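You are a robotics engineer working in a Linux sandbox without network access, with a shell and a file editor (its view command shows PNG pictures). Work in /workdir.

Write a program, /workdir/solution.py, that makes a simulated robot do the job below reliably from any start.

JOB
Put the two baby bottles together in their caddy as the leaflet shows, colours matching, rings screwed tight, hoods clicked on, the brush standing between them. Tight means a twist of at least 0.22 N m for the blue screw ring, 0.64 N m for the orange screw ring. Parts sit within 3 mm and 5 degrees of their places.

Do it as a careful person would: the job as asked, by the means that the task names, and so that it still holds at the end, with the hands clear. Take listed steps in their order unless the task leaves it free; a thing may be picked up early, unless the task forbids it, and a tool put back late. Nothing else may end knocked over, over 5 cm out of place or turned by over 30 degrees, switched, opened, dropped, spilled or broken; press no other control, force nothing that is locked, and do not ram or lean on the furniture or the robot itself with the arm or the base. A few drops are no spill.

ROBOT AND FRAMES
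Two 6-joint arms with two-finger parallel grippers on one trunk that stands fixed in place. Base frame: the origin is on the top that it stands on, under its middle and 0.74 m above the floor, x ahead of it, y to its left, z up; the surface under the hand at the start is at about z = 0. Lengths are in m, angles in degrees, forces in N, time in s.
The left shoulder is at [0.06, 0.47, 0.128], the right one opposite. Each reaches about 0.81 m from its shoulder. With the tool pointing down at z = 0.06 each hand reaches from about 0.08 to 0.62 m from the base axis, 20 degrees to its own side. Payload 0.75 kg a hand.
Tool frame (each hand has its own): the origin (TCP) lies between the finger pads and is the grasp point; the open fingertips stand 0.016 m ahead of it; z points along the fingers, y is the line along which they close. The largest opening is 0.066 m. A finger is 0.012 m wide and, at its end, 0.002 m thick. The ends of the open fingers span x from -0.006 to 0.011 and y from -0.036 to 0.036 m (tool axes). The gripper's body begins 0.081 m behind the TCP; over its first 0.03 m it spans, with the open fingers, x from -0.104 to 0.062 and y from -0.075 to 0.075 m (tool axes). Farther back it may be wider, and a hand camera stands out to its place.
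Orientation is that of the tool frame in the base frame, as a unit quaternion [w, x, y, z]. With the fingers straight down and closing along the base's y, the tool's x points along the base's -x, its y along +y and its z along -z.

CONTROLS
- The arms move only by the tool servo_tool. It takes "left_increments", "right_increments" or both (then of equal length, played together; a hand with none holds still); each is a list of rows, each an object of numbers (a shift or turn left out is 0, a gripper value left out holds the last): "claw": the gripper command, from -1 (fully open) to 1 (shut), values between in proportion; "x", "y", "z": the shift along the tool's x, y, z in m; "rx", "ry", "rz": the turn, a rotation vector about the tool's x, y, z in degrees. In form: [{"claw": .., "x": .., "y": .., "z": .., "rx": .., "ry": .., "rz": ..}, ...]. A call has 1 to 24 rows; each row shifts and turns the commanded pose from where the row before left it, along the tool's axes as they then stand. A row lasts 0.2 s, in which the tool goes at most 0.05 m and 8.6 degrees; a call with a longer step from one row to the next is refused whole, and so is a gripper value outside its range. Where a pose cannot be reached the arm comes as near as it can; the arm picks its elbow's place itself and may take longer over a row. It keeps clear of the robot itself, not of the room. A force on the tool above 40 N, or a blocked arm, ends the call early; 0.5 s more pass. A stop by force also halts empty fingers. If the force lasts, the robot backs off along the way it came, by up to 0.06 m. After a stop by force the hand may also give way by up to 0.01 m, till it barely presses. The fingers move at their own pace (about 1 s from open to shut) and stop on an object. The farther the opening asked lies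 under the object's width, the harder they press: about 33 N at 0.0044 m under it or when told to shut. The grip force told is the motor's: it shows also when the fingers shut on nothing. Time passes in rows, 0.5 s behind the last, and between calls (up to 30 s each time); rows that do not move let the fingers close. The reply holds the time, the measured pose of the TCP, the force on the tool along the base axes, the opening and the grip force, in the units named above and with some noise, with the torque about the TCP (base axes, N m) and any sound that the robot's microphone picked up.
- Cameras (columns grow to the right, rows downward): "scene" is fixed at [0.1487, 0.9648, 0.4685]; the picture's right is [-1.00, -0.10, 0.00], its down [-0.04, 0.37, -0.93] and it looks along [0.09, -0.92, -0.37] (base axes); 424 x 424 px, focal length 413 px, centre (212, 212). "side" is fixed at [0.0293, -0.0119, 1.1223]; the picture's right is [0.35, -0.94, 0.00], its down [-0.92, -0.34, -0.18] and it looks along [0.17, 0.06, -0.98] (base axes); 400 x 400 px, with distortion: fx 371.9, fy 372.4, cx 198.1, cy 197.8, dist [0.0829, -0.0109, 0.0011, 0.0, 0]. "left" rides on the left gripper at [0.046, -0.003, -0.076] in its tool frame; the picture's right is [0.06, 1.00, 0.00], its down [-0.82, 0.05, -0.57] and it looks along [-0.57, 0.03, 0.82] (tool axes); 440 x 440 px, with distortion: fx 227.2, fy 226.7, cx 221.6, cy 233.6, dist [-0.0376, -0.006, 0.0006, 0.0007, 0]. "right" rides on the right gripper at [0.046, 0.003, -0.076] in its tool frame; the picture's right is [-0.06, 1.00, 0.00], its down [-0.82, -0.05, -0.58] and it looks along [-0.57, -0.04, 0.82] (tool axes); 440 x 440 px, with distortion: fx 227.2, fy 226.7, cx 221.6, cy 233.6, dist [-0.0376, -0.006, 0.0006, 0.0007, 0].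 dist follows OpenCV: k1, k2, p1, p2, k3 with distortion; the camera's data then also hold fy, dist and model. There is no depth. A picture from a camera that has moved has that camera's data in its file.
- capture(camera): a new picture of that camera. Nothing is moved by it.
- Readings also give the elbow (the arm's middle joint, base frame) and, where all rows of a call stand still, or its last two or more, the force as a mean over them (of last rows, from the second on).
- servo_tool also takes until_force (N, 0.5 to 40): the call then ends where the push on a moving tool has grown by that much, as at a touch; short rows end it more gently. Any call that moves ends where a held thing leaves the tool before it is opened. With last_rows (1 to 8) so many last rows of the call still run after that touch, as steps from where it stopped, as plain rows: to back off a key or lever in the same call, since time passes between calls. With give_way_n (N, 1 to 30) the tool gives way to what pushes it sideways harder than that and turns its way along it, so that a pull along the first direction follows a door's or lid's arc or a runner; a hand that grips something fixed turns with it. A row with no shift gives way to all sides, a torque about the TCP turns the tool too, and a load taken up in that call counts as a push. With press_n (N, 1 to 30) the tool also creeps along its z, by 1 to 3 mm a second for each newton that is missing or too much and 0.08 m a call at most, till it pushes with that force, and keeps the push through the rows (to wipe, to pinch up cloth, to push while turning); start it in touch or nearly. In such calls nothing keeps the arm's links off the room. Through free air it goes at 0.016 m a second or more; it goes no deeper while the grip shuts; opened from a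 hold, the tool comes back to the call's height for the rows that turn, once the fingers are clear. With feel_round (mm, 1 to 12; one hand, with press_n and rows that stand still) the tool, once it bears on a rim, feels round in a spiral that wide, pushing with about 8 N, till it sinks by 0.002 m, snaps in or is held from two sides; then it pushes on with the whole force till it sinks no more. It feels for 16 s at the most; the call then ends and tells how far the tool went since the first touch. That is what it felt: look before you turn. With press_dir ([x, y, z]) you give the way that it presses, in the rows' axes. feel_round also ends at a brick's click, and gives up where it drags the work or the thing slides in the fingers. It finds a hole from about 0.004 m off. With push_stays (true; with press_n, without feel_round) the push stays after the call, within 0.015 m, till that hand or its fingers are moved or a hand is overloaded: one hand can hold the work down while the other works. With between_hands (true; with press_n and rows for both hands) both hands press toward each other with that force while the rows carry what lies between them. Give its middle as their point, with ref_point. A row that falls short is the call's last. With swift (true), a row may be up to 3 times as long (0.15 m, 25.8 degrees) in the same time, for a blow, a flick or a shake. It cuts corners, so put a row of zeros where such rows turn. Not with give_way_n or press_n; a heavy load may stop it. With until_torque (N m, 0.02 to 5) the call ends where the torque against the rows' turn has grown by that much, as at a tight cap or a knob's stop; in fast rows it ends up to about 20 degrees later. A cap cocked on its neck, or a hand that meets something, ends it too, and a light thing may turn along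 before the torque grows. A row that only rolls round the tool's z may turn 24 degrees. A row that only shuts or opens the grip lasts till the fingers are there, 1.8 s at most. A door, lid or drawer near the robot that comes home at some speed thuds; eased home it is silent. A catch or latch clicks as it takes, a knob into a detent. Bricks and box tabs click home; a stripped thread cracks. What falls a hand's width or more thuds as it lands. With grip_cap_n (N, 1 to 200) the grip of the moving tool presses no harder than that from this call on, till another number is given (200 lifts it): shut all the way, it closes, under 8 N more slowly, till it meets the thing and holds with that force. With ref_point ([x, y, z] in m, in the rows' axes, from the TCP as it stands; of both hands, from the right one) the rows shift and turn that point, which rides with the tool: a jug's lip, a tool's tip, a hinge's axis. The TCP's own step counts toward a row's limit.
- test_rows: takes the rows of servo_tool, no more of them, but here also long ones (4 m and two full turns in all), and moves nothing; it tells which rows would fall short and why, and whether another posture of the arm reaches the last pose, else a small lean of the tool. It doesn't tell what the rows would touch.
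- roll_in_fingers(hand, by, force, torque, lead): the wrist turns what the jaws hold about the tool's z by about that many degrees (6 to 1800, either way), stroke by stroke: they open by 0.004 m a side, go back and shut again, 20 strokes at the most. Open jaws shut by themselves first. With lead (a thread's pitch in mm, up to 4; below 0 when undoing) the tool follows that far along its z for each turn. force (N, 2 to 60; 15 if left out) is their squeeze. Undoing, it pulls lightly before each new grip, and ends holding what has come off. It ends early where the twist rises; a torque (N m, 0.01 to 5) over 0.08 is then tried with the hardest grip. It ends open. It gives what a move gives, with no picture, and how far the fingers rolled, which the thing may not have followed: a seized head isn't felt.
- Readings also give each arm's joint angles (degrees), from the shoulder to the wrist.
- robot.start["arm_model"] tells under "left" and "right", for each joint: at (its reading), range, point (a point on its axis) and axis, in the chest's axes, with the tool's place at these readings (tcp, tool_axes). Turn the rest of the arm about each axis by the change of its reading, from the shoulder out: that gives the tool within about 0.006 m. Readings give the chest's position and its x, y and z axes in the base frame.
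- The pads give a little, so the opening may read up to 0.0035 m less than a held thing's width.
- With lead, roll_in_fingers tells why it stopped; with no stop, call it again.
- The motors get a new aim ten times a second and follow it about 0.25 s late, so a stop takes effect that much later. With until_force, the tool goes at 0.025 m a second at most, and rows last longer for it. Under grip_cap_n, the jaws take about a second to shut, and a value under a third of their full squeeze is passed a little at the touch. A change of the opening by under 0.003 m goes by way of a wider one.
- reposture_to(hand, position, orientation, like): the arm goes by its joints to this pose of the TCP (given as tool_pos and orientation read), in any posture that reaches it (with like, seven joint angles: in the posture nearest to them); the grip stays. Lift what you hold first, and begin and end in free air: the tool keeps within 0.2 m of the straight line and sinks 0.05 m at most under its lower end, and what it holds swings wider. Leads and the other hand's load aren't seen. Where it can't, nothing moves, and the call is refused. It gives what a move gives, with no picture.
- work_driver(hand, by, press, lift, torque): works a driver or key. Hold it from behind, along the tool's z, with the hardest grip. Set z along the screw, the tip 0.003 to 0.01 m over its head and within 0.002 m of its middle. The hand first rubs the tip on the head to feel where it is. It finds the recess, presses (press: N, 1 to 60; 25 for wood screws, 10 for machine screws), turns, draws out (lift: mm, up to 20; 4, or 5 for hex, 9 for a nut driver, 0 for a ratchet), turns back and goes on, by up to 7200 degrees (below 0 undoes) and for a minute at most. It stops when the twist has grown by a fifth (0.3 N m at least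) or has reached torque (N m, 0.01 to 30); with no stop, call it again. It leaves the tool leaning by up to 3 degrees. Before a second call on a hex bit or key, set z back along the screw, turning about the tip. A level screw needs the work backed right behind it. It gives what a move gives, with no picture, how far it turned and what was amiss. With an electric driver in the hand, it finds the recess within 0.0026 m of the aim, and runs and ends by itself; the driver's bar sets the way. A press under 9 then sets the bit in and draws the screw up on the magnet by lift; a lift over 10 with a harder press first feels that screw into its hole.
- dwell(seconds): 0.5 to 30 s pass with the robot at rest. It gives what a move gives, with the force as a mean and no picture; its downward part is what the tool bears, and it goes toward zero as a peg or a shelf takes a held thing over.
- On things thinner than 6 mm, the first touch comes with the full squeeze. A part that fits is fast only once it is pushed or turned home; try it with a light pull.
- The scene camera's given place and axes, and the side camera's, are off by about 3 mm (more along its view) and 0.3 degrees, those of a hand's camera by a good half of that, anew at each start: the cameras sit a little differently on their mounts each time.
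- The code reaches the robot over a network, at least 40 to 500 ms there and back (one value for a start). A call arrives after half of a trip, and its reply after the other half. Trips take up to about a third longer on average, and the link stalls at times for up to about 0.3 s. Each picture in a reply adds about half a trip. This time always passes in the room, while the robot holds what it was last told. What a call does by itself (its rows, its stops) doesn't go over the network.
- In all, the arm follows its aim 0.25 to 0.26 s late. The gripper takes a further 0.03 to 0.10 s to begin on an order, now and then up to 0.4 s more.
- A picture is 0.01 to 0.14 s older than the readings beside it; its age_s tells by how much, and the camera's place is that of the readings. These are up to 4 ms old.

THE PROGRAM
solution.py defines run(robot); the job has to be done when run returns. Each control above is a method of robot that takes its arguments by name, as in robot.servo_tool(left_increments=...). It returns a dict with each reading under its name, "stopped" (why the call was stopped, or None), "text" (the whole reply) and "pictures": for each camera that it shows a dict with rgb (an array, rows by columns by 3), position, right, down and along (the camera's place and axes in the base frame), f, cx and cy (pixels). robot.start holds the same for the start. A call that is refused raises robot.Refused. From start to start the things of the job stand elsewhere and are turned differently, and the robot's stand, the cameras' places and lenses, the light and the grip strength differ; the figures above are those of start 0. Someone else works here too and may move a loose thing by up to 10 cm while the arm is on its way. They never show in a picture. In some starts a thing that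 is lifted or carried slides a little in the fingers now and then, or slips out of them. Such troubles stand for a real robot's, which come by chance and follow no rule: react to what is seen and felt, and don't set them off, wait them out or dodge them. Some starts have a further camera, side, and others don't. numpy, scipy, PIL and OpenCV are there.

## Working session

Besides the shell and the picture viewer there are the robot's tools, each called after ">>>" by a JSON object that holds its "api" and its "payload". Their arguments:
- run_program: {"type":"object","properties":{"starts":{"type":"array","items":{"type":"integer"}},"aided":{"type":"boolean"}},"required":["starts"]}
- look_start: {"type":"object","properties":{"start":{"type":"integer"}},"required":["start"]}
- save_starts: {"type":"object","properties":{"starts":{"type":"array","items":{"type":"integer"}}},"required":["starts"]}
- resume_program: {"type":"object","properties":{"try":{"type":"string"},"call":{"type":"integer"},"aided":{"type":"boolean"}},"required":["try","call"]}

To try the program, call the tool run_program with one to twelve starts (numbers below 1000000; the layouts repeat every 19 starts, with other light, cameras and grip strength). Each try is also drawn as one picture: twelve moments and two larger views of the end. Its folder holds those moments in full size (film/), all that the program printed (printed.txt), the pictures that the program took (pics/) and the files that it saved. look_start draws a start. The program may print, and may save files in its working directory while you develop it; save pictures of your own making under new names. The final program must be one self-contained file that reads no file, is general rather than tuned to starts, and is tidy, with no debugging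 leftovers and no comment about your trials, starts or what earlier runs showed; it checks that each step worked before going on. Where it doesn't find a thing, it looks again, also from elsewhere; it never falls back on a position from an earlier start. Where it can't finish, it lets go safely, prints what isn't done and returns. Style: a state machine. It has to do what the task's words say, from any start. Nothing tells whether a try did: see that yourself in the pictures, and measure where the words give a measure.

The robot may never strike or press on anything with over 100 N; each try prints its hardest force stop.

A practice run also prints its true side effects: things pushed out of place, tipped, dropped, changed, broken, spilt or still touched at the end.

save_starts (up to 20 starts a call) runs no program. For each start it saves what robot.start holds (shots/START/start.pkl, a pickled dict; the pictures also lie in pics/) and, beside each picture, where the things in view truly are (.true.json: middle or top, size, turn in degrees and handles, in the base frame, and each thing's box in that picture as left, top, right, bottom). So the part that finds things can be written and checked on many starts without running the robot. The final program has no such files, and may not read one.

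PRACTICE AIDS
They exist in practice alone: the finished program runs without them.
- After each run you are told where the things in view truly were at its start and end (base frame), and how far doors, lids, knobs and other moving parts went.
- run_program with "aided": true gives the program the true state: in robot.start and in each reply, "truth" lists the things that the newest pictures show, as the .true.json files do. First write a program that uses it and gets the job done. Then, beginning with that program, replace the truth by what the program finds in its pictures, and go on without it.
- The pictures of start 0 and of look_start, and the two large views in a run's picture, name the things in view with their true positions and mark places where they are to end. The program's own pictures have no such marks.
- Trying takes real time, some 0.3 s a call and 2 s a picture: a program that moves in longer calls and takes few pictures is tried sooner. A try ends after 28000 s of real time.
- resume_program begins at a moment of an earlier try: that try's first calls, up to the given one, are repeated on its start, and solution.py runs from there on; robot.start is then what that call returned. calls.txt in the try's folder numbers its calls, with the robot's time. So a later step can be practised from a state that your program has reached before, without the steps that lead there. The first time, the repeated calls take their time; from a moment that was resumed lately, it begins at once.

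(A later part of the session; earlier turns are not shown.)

View /workdir/v/a.png

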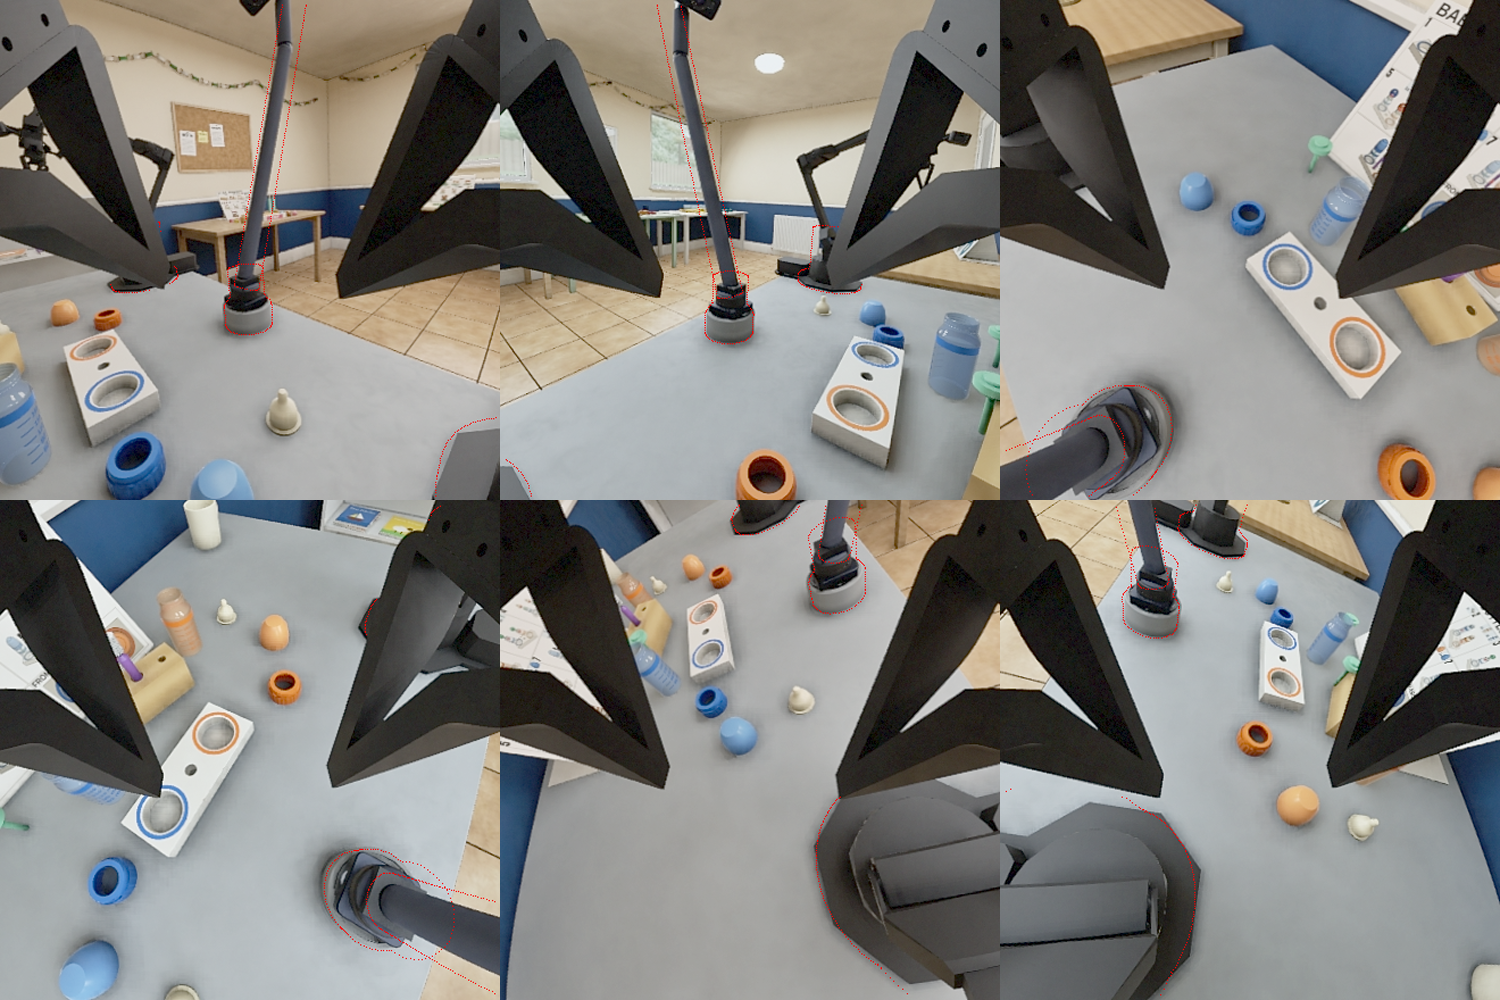

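```bash
cd /workdir; wc -l src/*.py; cat src/a_head.py src/b_arm.py
```

```text
   73 src/a_head.py
  235 src/b_arm.py
  206 src/c_shapes.py
   75 src/d_space.py
   99 src/e_view.py
  151 src/f_calib.py
  139 src/g_find.py
  106 src/h_scene.py
 1084 total
"""Assembles two baby bottles in their caddy: bottles, vent tubes, teats, rings, hoods, brush.

The hand cameras find the caddy, which also calibrates both arms, and then the parts. A state
machine fetches one part after the other, checks the grip, places the part and checks its seat.
Lengths are in metres and angles in radians unless a name says otherwise.
"""
import itertools

import cv2
import numpy as np
from scipy.optimize import least_squares
from scipy.spatial.transform import Rotation

DEG = np.pi / 180
UP = np.array([0.0, 0.0, 1.0])
SIDES = ("left", "right")


class Trouble(Exception):
    """A step did not work; the state machine decides what follows."""


def norm(v):
    return np.linalg.norm(v, axis=-1)


def unit(v):
    return v / np.maximum(norm(v), 1e-12)[..., None]


def turn(vector):
    return cv2.Rodrigues(np.asarray(vector, float))[0]


def turn_of(matrix):
    return Rotation.from_matrix(matrix).as_rotvec()


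def about_y(a):
    c, s = np.cos(a), np.sin(a)
    return np.array([[c, 0, s], [0, 1, 0], [-s, 0, c]])


def about_z(a):
    c, s = np.cos(a), np.sin(a)
    return np.array([[c, -s, 0], [s, c, 0], [0, 0, 1]])


def flat(angle):
    return np.array([np.cos(angle), np.sin(angle), 0.0])


def wrap(angle):
    return (angle + np.pi) % (2 * np.pi) - np.pi


def angle_between(a, b):
    return float(np.arccos(np.clip(a @ b, -1, 1)))


def aligning(a, b):
    """The smallest turn that takes direction a to direction b."""
    axis = np.cross(a, b)
    if norm(axis) < 1e-9:
        return np.eye(3) if a @ b > 0 else turn(np.pi * unit(np.cross(a, [0.6, 0.8, 0.1])))
    return turn(unit(axis) * angle_between(a, b))


def facing(heading, pitch=0.0):
    """Tool axes: fingers down, then leaned by pitch toward the heading; they close across it."""
    return about_z(heading) @ about_y(-pitch) @ np.diag([-1.0, 1.0, -1.0])


# ---------------------------------------------------------------------------------------- arms

SHOULDER = {"left": np.array([0.06, 0.47, 0.1279]), "right": np.array([0.06, -0.47, 0.1279])}
JOINT_SIGN = {"left": np.array([-1.0, 1, 1, -1, 1, -1]), "right": np.ones(6)}
UPPER_ARM, UPPER_ARM_BEND, FOREARM, HAND = 0.30585, 11.22 * DEG, 0.3, 0.1998
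JOINT_LOW = np.array([-170, -100, 18, -168, 12, -168]) * DEG
JOINT_HIGH = np.array([170, 68, 170, 168, 122, 168]) * DEG
FRICTION_BAND = np.array([0.22, 0.55, 0.42, 0.06, 0.06, 0.2]) * DEG
JOINT_STIFFNESS = np.array([43.0, 265, 227, 78, 37, 10.4])
AIM_SCATTER = 0.14 * DEG
USUAL_SAG = np.array([0, -1.1, -0.6, 0, 0, 0]) * DEG
FULL_GAP = 0.066


def within_limits(q, spare=0.0):
    return q is not None and (q > JOINT_LOW + spare).all() and (q < JOINT_HIGH - spare).all()


class Chain:
    """The kinematics of one arm, whose base may be shifted and tilted a little."""

    def __init__(self, side, base_error=np.zeros(5)):
        self.shoulder, self.base = SHOULDER[side] + base_error[:3], turn([*base_error[3:], 0])

    def links(self, q):
        """Elbow, wrist, TCP, tool axes and the six joint axes."""
        waist = self.base @ about_z(q[0])
        elbow = self.shoulder + waist @ about_y(q[1] + UPPER_ARM_BEND)[:, 2] * UPPER_ARM
        fore = waist @ about_y(q[1] + q[2])
        wrist = elbow + fore[:, 2] * FOREARM
        hand = fore @ about_z(q[3]) @ about_y(q[4])
        axes = np.array([waist[:, 2], waist[:, 1], waist[:, 1], fore[:, 2], hand[:, 1], hand[:, 2]])
        return elbow, wrist, wrist + hand[:, 2] * HAND, hand @ about_z(q[5]), axes

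    def pose(self, q):
        return self.links(q)[2:4]

    def jacobian(self, q):
        elbow, wrist, tcp, _, axes = self.links(q)
        pivots = np.array([self.shoulder, self.shoulder, elbow, wrist, wrist, wrist])
        return np.vstack([np.cross(axes, tcp - pivots).T, axes.T])

    def posture(self, p, R):
        """The joint angles that put the tool at p, R with the wrist bent forward, or None."""
        w = (p - R[:, 2] * HAND - self.shoulder) @ self.base
        reach = np.hypot(w[0], w[1])
        c = (reach ** 2 + w[2] ** 2 - UPPER_ARM ** 2 - FOREARM ** 2) / (2 * UPPER_ARM * FOREARM)
        if abs(c) > 1:
            return None
        bend, waist = np.arccos(c), np.arctan2(w[1], w[0])
        lean = np.arctan2(reach, w[2]) - np.arctan2(FOREARM * np.sin(bend), UPPER_ARM + FOREARM * np.cos(bend))
        M = (self.base @ about_z(waist) @ about_y(lean + bend)).T @ R
        return np.array([waist, lean - UPPER_ARM_BEND, bend + UPPER_ARM_BEND, np.arctan2(M[1, 2], M[0, 2]),
                         np.arccos(np.clip(M[2, 2], -1, 1)), np.arctan2(M[2, 1], -M[2, 0])])

    def straight(self, q, p, R, step=0.02, spare=-4 * DEG):
        """Postures along the straight way from q to the pose p, R, or None where it breaks off."""
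        p0, R0 = self.pose(q)
        swing = turn_of(R0.T @ R)
        count = max(1, int(np.ceil(max(norm(p - p0) / step, norm(swing) / (6 * DEG)))))
        path = []
        for t in np.arange(1, count + 1) / count:
            following = self.posture(p0 + (p - p0) * t, R0 @ turn(swing * t))
            if not within_limits(following, spare) or np.abs(following - q).max() > 30 * DEG:
                return None
            q = following
            path.append(q)
        return path


class Arm:
    """One arm. Postures are true ones: the reading plus the calibrated offset of each joint."""

    def __init__(self, link, side):
        self.link, self.side = link, side
        self.nominal = Chain(side)
        self.calibrate(np.zeros(17))
        self.sag = USUAL_SAG.copy()
        self.aim = self.joints_read()
        self.opening = FULL_GAP

    def calibrate(self, errors):
        """Takes the errors of the six joints, of the camera's mount (six) and of the base (five)."""
        self.errors, self.offset, self.chain = errors, errors[:6], Chain(self.side, errors[12:])

    def reading(self, name):
        return self.link.state[f"{self.side}_{name}"]

    def joints_read(self):
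        """The joint readings, refined by the finer reading of the tool's pose."""
        coarse = np.array(self.reading("joint angles"))[[0, 1, 3, 4, 5, 6]] * DEG * JOINT_SIGN[self.side]
        R = Rotation.from_quat(np.roll(self.reading("orientation"), -1)).as_matrix()
        p0, R0 = self.nominal.pose(coarse)
        weight = np.repeat([12.0, 0.7], 3)
        A = np.vstack([self.nominal.jacobian(coarse) * weight[:, None], np.eye(6)])
        b = np.r_[np.r_[self.reading("tool_pos") - p0, turn_of(R @ R0.T)] * weight, np.zeros(6)]
        return coarse + np.linalg.lstsq(A, b, rcond=None)[0]

    @property
    def q(self):
        return self.joints_read() + self.offset

    @property
    def pose(self):
        return self.chain.pose(self.q)

    @property
    def gap(self):
        return self.reading("finger_gap")

    @property
    def force(self):
        return np.array(self.link.state.get(f"{self.side}_mean force", self.reading("ft_force")))

    def rows_to(self, aims, step):
        """Rows that take the commanded posture through the aims, none of them too long."""
        rows = []
        for aim in aims:
            start, count = self.aim, 1
            while True:
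                poses = [self.nominal.pose(start + (aim - start) * i / count) for i in range(count + 1)]
                part = np.array([np.r_[A.T @ (b - a), turn_of(A.T @ B) / DEG] for (a, A), (b, B) in zip(poses, poses[1:])])
                excess = max(norm(part[:, :3]).max() / step, norm(part[:, 3:]).max() / 8.4)
                if excess <= 1:
                    break
                count = max(count + 1, int(count * excess))
            rows += [dict(zip(("x", "y", "z", "rx", "ry", "rz"), map(float, row))) for row in part]
            self.aim = aim
        return rows

    def send(self, rows, **options):
        """Plays the rows and returns why they stopped early, or None."""
        for i in range(0, len(rows), 24):
            stopped = self.link.servo(self.side, rows[i:i + 24], **options)
            if stopped:
                return stopped
        return None

    def follow(self, path, step=0.035, rest=2, **options):
        """Moves through the postures, leading each joint that moves by its friction band."""
        q, lead, aims = self.q, np.zeros(6), []
        start = q
        for following in path:
            moved = np.abs(following - q) > 0.04 * DEG
            lead = np.where(moved, np.sign(following - q), lead)
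            q = np.where(moved, following, q)
            aims.append(following - self.offset + self.sag + lead * FRICTION_BAND)
        stopped = self.send(self.rows_to(aims, step) + [{}] * rest, **options)
        if not stopped and rest >= 2:
            surprise = np.clip(path[-1] - self.q, -0.8 * DEG, 0.8 * DEG)
            self.sag += surprise * np.abs(lead) * np.where(np.abs(path[-1] - start) > 3 * DEG, 0.7, 0.35)
        return stopped

    def slide(self, p, R=None, step=0.02, **options):
        """Moves the tool along a straight line."""
        path = self.chain.straight(self.q, p, self.pose[1] if R is None else R, step)
        if path is None:
            raise Trouble(f"the {self.side} arm cannot follow a straight line here")
        return self.follow(path, step=step + 0.015, **options)

    def settle(self, p, R, across=0.0007, along=0.0015, point=np.zeros(3), tries=6):
        """Trims the pose until a point of the tool is where it would be with the tool at p, R.

        The big joints move only where the wrist cannot do it, since each move of theirs scatters.
        """
        weight = 1 / np.array([across, across, along, 1.2 * DEG, 1.2 * DEG, 1.5 * DEG])
        for _ in range(tries):
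            q = self.q
            p0, R0 = self.chain.pose(q)
            error = np.r_[p + R @ point - p0 - R0 @ point, turn_of(R @ R0.T)] * weight
            if max(norm(error[:2]), abs(error[2]), norm(error[3:])) < 1:
                return True
            J = self.chain.jacobian(q)
            J[:3] += np.cross(J[3:].T, R0 @ point).T
            J *= weight[:, None]
            choices = []
            for big in itertools.product((False, True), repeat=3):
                free = np.array(big + (True,) * 3)
                A = np.vstack([J[:, free], np.eye(free.sum()) / (10 * DEG)])
                change = np.zeros(6)
                change[free] = np.linalg.lstsq(A, np.r_[error, np.zeros(free.sum())], rcond=None)[0]
                cost = np.sum((error - J @ change) ** 2) + 0.15 * np.sum((J[:, free] * AIM_SCATTER) ** 2)
                choices.append((cost, change))
            if self.follow([q + min(choices, key=lambda c: c[0])[1]]):
                break
        return False

    def push(self, force, q=None, **options):
        """Presses straight down from a posture, leading each joint by what it will give way."""
        q = self.q if q is None else q
        torque = -force * self.chain.jacobian(q)[2]
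        lead = torque / JOINT_STIFFNESS + np.clip(torque, -1, 1) * FRICTION_BAND
        return self.send(self.rows_to([q - self.offset + self.sag + lead], 0.006) + [{}] * 2, **options)

    def relax(self):
        """Commands the posture that the arm has, so that it stops pushing."""
        self.follow([self.q], rest=1)

    def set_gap(self, gap, force=200):
        self.opening = gap
        return self.send([{"claw": float(np.clip(1 - 2 * gap / FULL_GAP, -1, 1))}], grip_cap_n=force)

    def reposture(self, q):
        """Goes by the joints to a posture, which also makes the commanded pose known exactly."""
        aim = q - self.offset + self.sag
        p, R = self.nominal.pose(aim)
        self.link.call("reposture_to", hand=self.side, position=p.tolist(),
                       orientation=np.roll(Rotation.from_matrix(R).as_quat(), 1).tolist(),
                       like=np.insert(aim * JOINT_SIGN[self.side] / DEG, 2, 0).tolist())
        self.aim = aim


class Link:
    """The connection to the robot, with its latest readings."""

    def __init__(self, robot):
        self.robot, self.state = robot, robot.start
        self.arms = {side: Arm(self, side) for side in SIDES}

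    def call(self, name, **arguments):
        try:
            reply = getattr(self.robot, name)(**arguments)
        except self.robot.Refused as refusal:
            raise Trouble(f"the robot refused {name}: {refusal}") from refusal
        if "left_tool_pos" in reply:
            self.state = reply
        return reply

    def servo(self, side, rows, **options):
        reply = self.call("servo_tool", **{f"{side}_increments": rows}, **options)
        if "commanded pose is now the measured" in reply["text"]:
            self.arms[side].aim = self.arms[side].joints_read()
        return reply["stopped"]
```

```bash
cd /workdir; cat src/c_shapes.py src/d_space.py
```

```text
# -------------------------------------------------------------------------------------- shapes


class Lathe:
    """A round shape from its profile: (radius, height) in mm, from the foot upward.

    Each of the pieces names the first and last profile point of a convex part of the solid.
    """

    def __init__(self, profile, pieces, lying=None, height=None):
        self.profile = np.array(profile, float) / 1000
        self.height = self.profile[-1, 1] if height is None else height
        self.radius = self.profile[:, 0].max()
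        self.lying = lying
        self.pieces = [self.bounding_planes(self.profile[a:b + 1]) for a, b in pieces]
        if height is not None:
            self.pieces.append(self.bounding_planes(np.array([[0.009, self.profile[-1, 1]], [0.009, height]])))
        closed = np.vstack([[0, self.profile[0, 1]], self.profile, [0, self.profile[-1, 1]]])
        steps = np.diff(closed, axis=0)
        self.slopes = np.arctan2(-steps[:, 0], steps[:, 1])

    @staticmethod
    def bounding_planes(profile):
        slopes = {0.0} | {round(float(np.arctan2(a[0] - b[0], b[1] - a[1])), 1)
                          for a, b in zip(profile, profile[1:]) if b[1] - a[1] > 0.004}
        planes = [[0, 0, 1, profile[:, 1].max()], [0, 0, -1, -profile[:, 1].min()]]
        for slope in slopes:
            c, s = np.cos(slope), np.sin(slope)
            planes += [[c * np.cos(a), c * np.sin(a), s, (profile @ [c, s]).max()] for a in np.arange(12) * np.pi / 6]
        return np.array(planes)

    def outline(self, eye, spacing):
        """Points and normals where rays from the eye graze the shape, all in its own frame."""
        distance, bearing = max(np.hypot(eye[0], eye[1]), 1e-6), np.arctan2(eye[1], eye[0])
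        found = []
        for a, b, slope in zip(self.profile, self.profile[1:], self.slopes[1:]):
            count = int(round(norm(b - a) / spacing))
            if count and np.cos(slope) > 1e-3:
                c = (a[0] + np.tan(slope) * (a[1] - eye[2])) / distance
                if abs(c) < 1:
                    along = a + np.outer((np.arange(count) + 0.5) / count, b - a)
                    found += [np.c_[along, np.full(count, sign * np.arccos(c)), np.full(count, slope)] for sign in (1, -1)]
        for (r, h), below, above in zip(self.profile, self.slopes, self.slopes[1:]):
            count = int(2 * np.pi * r / spacing)
            if above > below and count:
                around = (np.arange(count) + 0.5) * 2 * np.pi / count
                slope = np.arctan((distance * np.cos(around) - r) / (h - eye[2] + 1e-9))
                found.append(np.c_[np.tile([r, h], (count, 1)), around, slope][(slope > below) & (slope < above)])
        r, h, around, slope = np.vstack(found).T
        c, s = np.cos(around + bearing), np.sin(around + bearing)
        points, normals = np.c_[r * c, r * s, h], np.c_[np.cos(slope) * c, np.cos(slope) * s, np.sin(slope)]
        outermost = ~self.pierced(eye, points + 0.0008 * normals)
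        return points[outermost], normals[outermost]

    def pierced(self, eye, points):
        """Which of the rays from the eye through the points meet the shape."""
        rays = points - eye
        crossings = eye[:2] + ((self.profile[:, 1] - eye[2]) / (rays[:, 2:] + 1e-9))[..., None] * rays[:, None, :2]
        nearest = eye - rays * (rays[:, :2] @ eye[:2] / (norm(rays[:, :2]) ** 2 + 1e-12))[:, None]
        return (norm(crossings) < self.profile[:, 0]).any(1) | (norm(nearest[:, :2]) < self.radius_at(nearest[:, 2]))

    def radius_at(self, height):
        return np.interp(height, self.profile[:, 1] + 1e-9 * np.arange(len(self.profile)), self.profile[:, 0], 0, 0)

    def lowest(self, axis):
        """How far the shape reaches below its foot when its axis points this way."""
        return float((self.profile @ [norm(axis[:2]), -axis[2]]).max())

    def balls(self):
        """Balls that roughly fill the shape, as rows of x, y, z, radius."""
        balls = []
        for h in np.linspace(0.004, self.height - 0.004, int(self.height / 0.014) + 2):
            r = max(self.radius_at(h - 0.004), self.radius_at(h + 0.004), 0.006)
            balls += [[0, 0, h, r]] if r < 0.01 else [[*((r - 0.007) * flat(a))[:2], h, 0.007] for a in np.arange(8) * np.pi / 4]
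        return np.array(balls)


class Block:
    """A convex prism: a section in y and z (mm, anticlockwise), drawn out along x."""

    def __init__(self, length, section):
        section, half = np.array(section, float) / 1000, length / 2000
        self.height, self.radius = section[:, 1].max(), half
        steps = unit(np.roll(section, -1, 0) - section)
        sides = np.c_[np.zeros(len(section)), steps[:, 1], -steps[:, 0]]
        ends = np.array([[1.0, 0, 0], [-1.0, 0, 0]])
        self.pieces = [np.c_[np.vstack([sides, ends]), np.r_[np.sum(sides[:, 1:] * section, 1), half, half]]]
        self.edges = []
        for i, (a, b) in enumerate(zip(section, np.roll(section, -1, 0))):
            self.edges.append((np.r_[-half, a], np.r_[half, a], sides[i - 1], sides[i]))
            self.edges += [(np.r_[end[0] * half, a], np.r_[end[0] * half, b], sides[i], end) for end in ends]

    def outline(self, eye, spacing):
        points, normals = [], []
        for a, b, one, other in self.edges:
            if (one @ (eye - a)) * (other @ (eye - a)) < 0:
                count = max(2, int(norm(b - a) / spacing / 2))
                normal = unit(np.cross(b - a, eye - a))
                points.append(a + np.outer((np.arange(count) + 0.5) / count, b - a))
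                normals.append(np.tile(normal * np.sign(normal @ (one + other)), (count, 1)))
        return np.vstack(points), np.vstack(normals)


SHAPES = {
    "bottle": Lathe([(24.6, 0), (27.1, 4), (27.1, 93), (21.6, 102), (21.6, 118)], [(0, 3), (3, 4)], lying=(1, 2)),
    "tube": Lathe([(3.8, 0), (3.8, 62), (21, 62), (21, 71), (11.5, 71), (11.5, 75)], [(0, 1), (2, 3), (4, 5)], lying=(0, 2)),
    "teat": Lathe([(21, 0), (21, 3), (16.8, 3), (16.8, 15), (14.8, 21.5), (6.5, 28), (5.5, 32), (6.3, 38), (4, 44)],
                  [(0, 1), (2, 5), (5, 8)], lying=(1, 7)),
    "ring": Lathe([(27.7, 0), (27.7, 19.5), (25.3, 19.5), (25.3, 28)], [(0, 1), (2, 3)], lying=(0, 1)),
    "hood": Lathe([(28, 0), (28, 18), (23.7, 37), (14.2, 50)], [(0, 3)], lying=(1, 2)),
    "brush": Lathe([(7.6, 0), (7.6, 109), (2, 115)], [(0, 2)], lying=(0, 1), height=0.152),
    "print": Lathe([(30, 0), (30, 0.5)], [(0, 1)]),
    "caddy": Block(220, [(-42, 0), (42, 0), (42, 30), (-42, 30)]),
    "stand": Block(150, [(-28, 0), (28, 0), (28, 70), (-28, 70)]),
    "leaflet": Block(420, [(-96, 0), (96, 0), (62, 265)]),
    "trunk": Lathe([(50, 0), (50, 40), (36, 60), (36, 120)], [(0, 2), (2, 3)]),
    "pole": Lathe([(26, 0), (26, 700)], [(0, 1)]),
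    "arm base": Lathe([(105, 0), (105, 22), (68, 22), (68, 190)], [(0, 1), (2, 3)]),
}


class Thing:
    """Something on the table, with the place of its foot and its axes once it is found."""

    def __init__(self, kind, colour=None, foot=None, axes=None):
        self.kind, self.colour, self.shape = kind, colour, SHAPES[kind]
        self.foot, self.axes = foot, np.eye(3) if axes is None else axes

    def __str__(self):
        return f"{self.colour} {self.kind}"

    @property
    def axis(self):
        return self.axes[:, 2]

    @property
    def middle(self):
        return self.foot + self.axis * self.shape.height / 2

    def at(self, foot, axes=None):
        return Thing(self.kind, self.colour, foot, self.axes if axes is None else axes)

    def move_to(self, pose):
        self.foot, self.axes = pose.foot, pose.axes


class Solids:
    """The convex pieces of some things, for distances and lines of sight."""

    def __init__(self, things):
        pieces = [(piece[:, :3] @ t.axes.T, piece[:, 3], t.foot) for t in things for piece in t.shape.pieces]
        self.normals = np.vstack([normals for normals, _, _ in pieces]).astype(np.float32)
        self.offsets = np.concatenate([offsets + normals @ foot for normals, offsets, foot in pieces]).astype(np.float32)
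        self.starts = np.cumsum([0] + [len(offsets) for _, offsets, _ in pieces[:-1]])

    def heights(self, points):
        return self.normals @ points.T.astype(np.float32) - self.offsets[:, None]

    def distance(self, points):
        return np.maximum.reduceat(self.heights(points), self.starts).min(0)

    def hide(self, eye, points, margin=0.0):
        """Which of the points cannot be seen from the eye."""
        near, far = self.heights(eye[None]) - margin, self.heights(points) - margin
        crossing = near / np.where(np.abs(near - far) < 1e-9, 1e-9, near - far)
        entry = np.where(near > 0, np.where(far > 0, 2.0, crossing), 0.0)
        leave = np.where((near <= 0) & (far > 0), crossing, 1.0)
        return (np.maximum.reduceat(entry, self.starts) < np.minimum.reduceat(leave, self.starts)).any(0)


FIXTURES = [Thing("trunk", foot=np.zeros(3)), Thing("pole", foot=np.array([0.0, 0.0, 0.08]), axes=about_y(-18 * DEG)),
            *(Thing("arm base", foot=SHOULDER[side] * [1, 1, 0]) for side in SIDES)]

FINGER_BALLS = np.array([(x, y, z, r) for xs, y, z, r in (
    ((-2, 2.5, 7), 2, 13.5, 2.5), ((-2, 7), 4, 6, 4), ((-3, 7), 6.5, -3, 6.5), ((-6, 9), 11, -14, 10),
    ((-11, 11), 13, -28, 12), ((-16, 16), 15, -45, 13), ((-10, 10), 17, -60, 14)) for x in xs]) / 1000
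BRACKET_BALLS = np.array([(-58, 0, -120, 22)] + [(x, y, z, 20) for x, z in ((-82, -114), (-102, -108)) for y in (-10, 10)]) / 1000
PALM_BALLS = np.array([(x, y, -83, 18) for x in (-9, 6) for y in range(-63, 64, 21)] + [
    (-14, 0, -112, 36), (49, 0, -79, 14), (30, 0, -82, 10), (0, 0, -145, 30), (0, 0, -175, 32), (0, 0, -200, 36)]) / 1000
LINK_RADII = np.r_[0.045, 0.045, np.linspace(0.05, 0.032, 8)]
LINKS = len(LINK_RADII)
BRACKET = slice(LINKS, LINKS + len(BRACKET_BALLS))
FINGERS = slice(BRACKET.stop + len(PALM_BALLS), BRACKET.stop + len(PALM_BALLS) + 2 * len(FINGER_BALLS))


def hand_balls(gap):
    """Balls that cover a hand, in its tool frame: first the bracket, last the fingers."""
    finger = FINGER_BALLS + [0, gap / 2, 0, 0]
    return np.vstack([BRACKET_BALLS, PALM_BALLS, finger, finger * [1, -1, 1, 1]])


def placed(balls, p, R):
    return np.c_[balls[:, :3] @ R.T + p, balls[:, 3]]


def arm_balls(chain, q, hand):
    """Balls that cover an arm in the base frame: first its long links, then those of the hand."""
    elbow, wrist, p, R, _ = chain.links(q)
    centres = np.vstack([elbow + np.outer([0.4, 0.2], chain.shoulder - elbow), elbow + np.outer(np.linspace(0, 0.88, 8), wrist - elbow)])
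    return np.vstack([np.c_[centres, LINK_RADII], placed(hand, p, R)])


def ball_gaps(a, b):
    return norm(a[..., :, None, :3] - b[..., None, :, :3]) - a[..., :, None, 3] - b[..., None, :, 3]


# ------------------------------------------------------------------------------------ planning

TRANSIT_MARGIN = 0.03
JOINT_LEVER = np.array([0.55, 0.55, 0.45, 0.22, 0.22, 0.12])


def mirrored(side, q):
    """A posture given for the left arm, for the arm of this side."""
    return q if side == "left" else q * [-1, 1, 1, -1, 1, -1]


def travel(a, b):
    """Roughly how far the hand sweeps between two postures."""
    return float(norm((b - a) * JOINT_LEVER))


def raised(q, by):
    """The posture leaned back at the shoulder, with the hand turned as little as may be."""
    return np.clip(q + np.array([0, -1, 0.35, 0, 0.65, 0]) * by, JOINT_LOW + 0.03, JOINT_HIGH - 0.03)


class Space:
    """The room that one arm has among the things, the fixtures, the table and the other arm."""

    def __init__(self, chain, hand, things, other):
        self.chain, self.hand, self.other = chain, hand, other
        self.solids = Solids(FIXTURES + things)

    def gaps(self, postures, table=0.0):
        """For each posture and each ball of the arm, the distance to the nearest obstacle."""
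        balls = np.array([arm_balls(self.chain, q, self.hand) for q in postures])
        gaps = self.solids.distance(balls[..., :3].reshape(-1, 3)).reshape(balls.shape[:2])
        gaps = np.minimum(gaps, balls[..., 2] - table) - balls[..., 3]
        centre = balls[..., :3].mean((0, 1))
        reach = norm(balls[..., :3] - centre).max() + 0.2
        near = self.other[norm(self.other[:, :3] - centre) < reach]
        if len(near):
            gaps = np.minimum(gaps, ball_gaps(balls, near).min(-1) - 0.005)
        gaps[:, BRACKET] = np.minimum(gaps[:, BRACKET], ball_gaps(balls[:, BRACKET], balls[:, :LINKS]).min(-1) + TRANSIT_MARGIN)
        return gaps

    def shortfall(self, corners):
        """How far a way falls short of the margin, which grows with the distance from its ends."""
        path, distances = [corners[0]], [0.0]
        for a, b in zip(corners, corners[1:]):
            count = int(travel(a, b) / 0.025) + 1
            path += [a + (b - a) * (i + 1) / count for i in range(count)]
            distances += [distances[-1] + travel(a, b) * (i + 1) / count for i in range(count)]
        gaps, distances = self.gaps(path).min(1), np.array(distances)
        wanted = np.minimum(gaps[0] + 0.15 * distances, gaps[-1] + 0.15 * (distances[-1] - distances))
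        if gaps.min() < min(0.01, gaps[0] - 0.002, gaps[-1] - 0.002):
            return np.inf
        return (np.minimum(wanted - 0.002, TRANSIT_MARGIN) - gaps).max()

    def route(self, start, goal):
        """The corners of a free way from one posture to another, or None."""
        lifts = np.array([8, 18, 32]) * DEG
        options = [[]] + [[raised(start + (goal - start) * t, by)] for t in (0, 0.5, 1) for by in lifts]
        options += [[raised(start, a), raised(goal, b)] for a in lifts for b in lifts]
        for by in lifts[1:]:
            a, b = raised(start, by), raised(goal, by)
            high = np.r_[(a[0] + b[0]) / 2, np.array([-20, 85]) * DEG, (a[3:] + b[3:]) / 2]
            options += [[a, high, b], [a, np.r_[a[:5], b[5]], b], [a, np.r_[b[:5], a[5]], b],
                        [a, np.r_[a[0], high[1:3], a[3:]], np.r_[b[0], high[1:3], b[3:]], b]]
        ways = sorted(([start, *vias, goal] for vias in options), key=lambda w: sum(map(travel, w, w[1:])))
        best, least = None, np.inf
        for way in ways:
            shortfall = self.shortfall(way)
            if shortfall <= 0:
                return way[1:]
            if shortfall < least:
                best, least = way[1:], shortfall
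        return best
```

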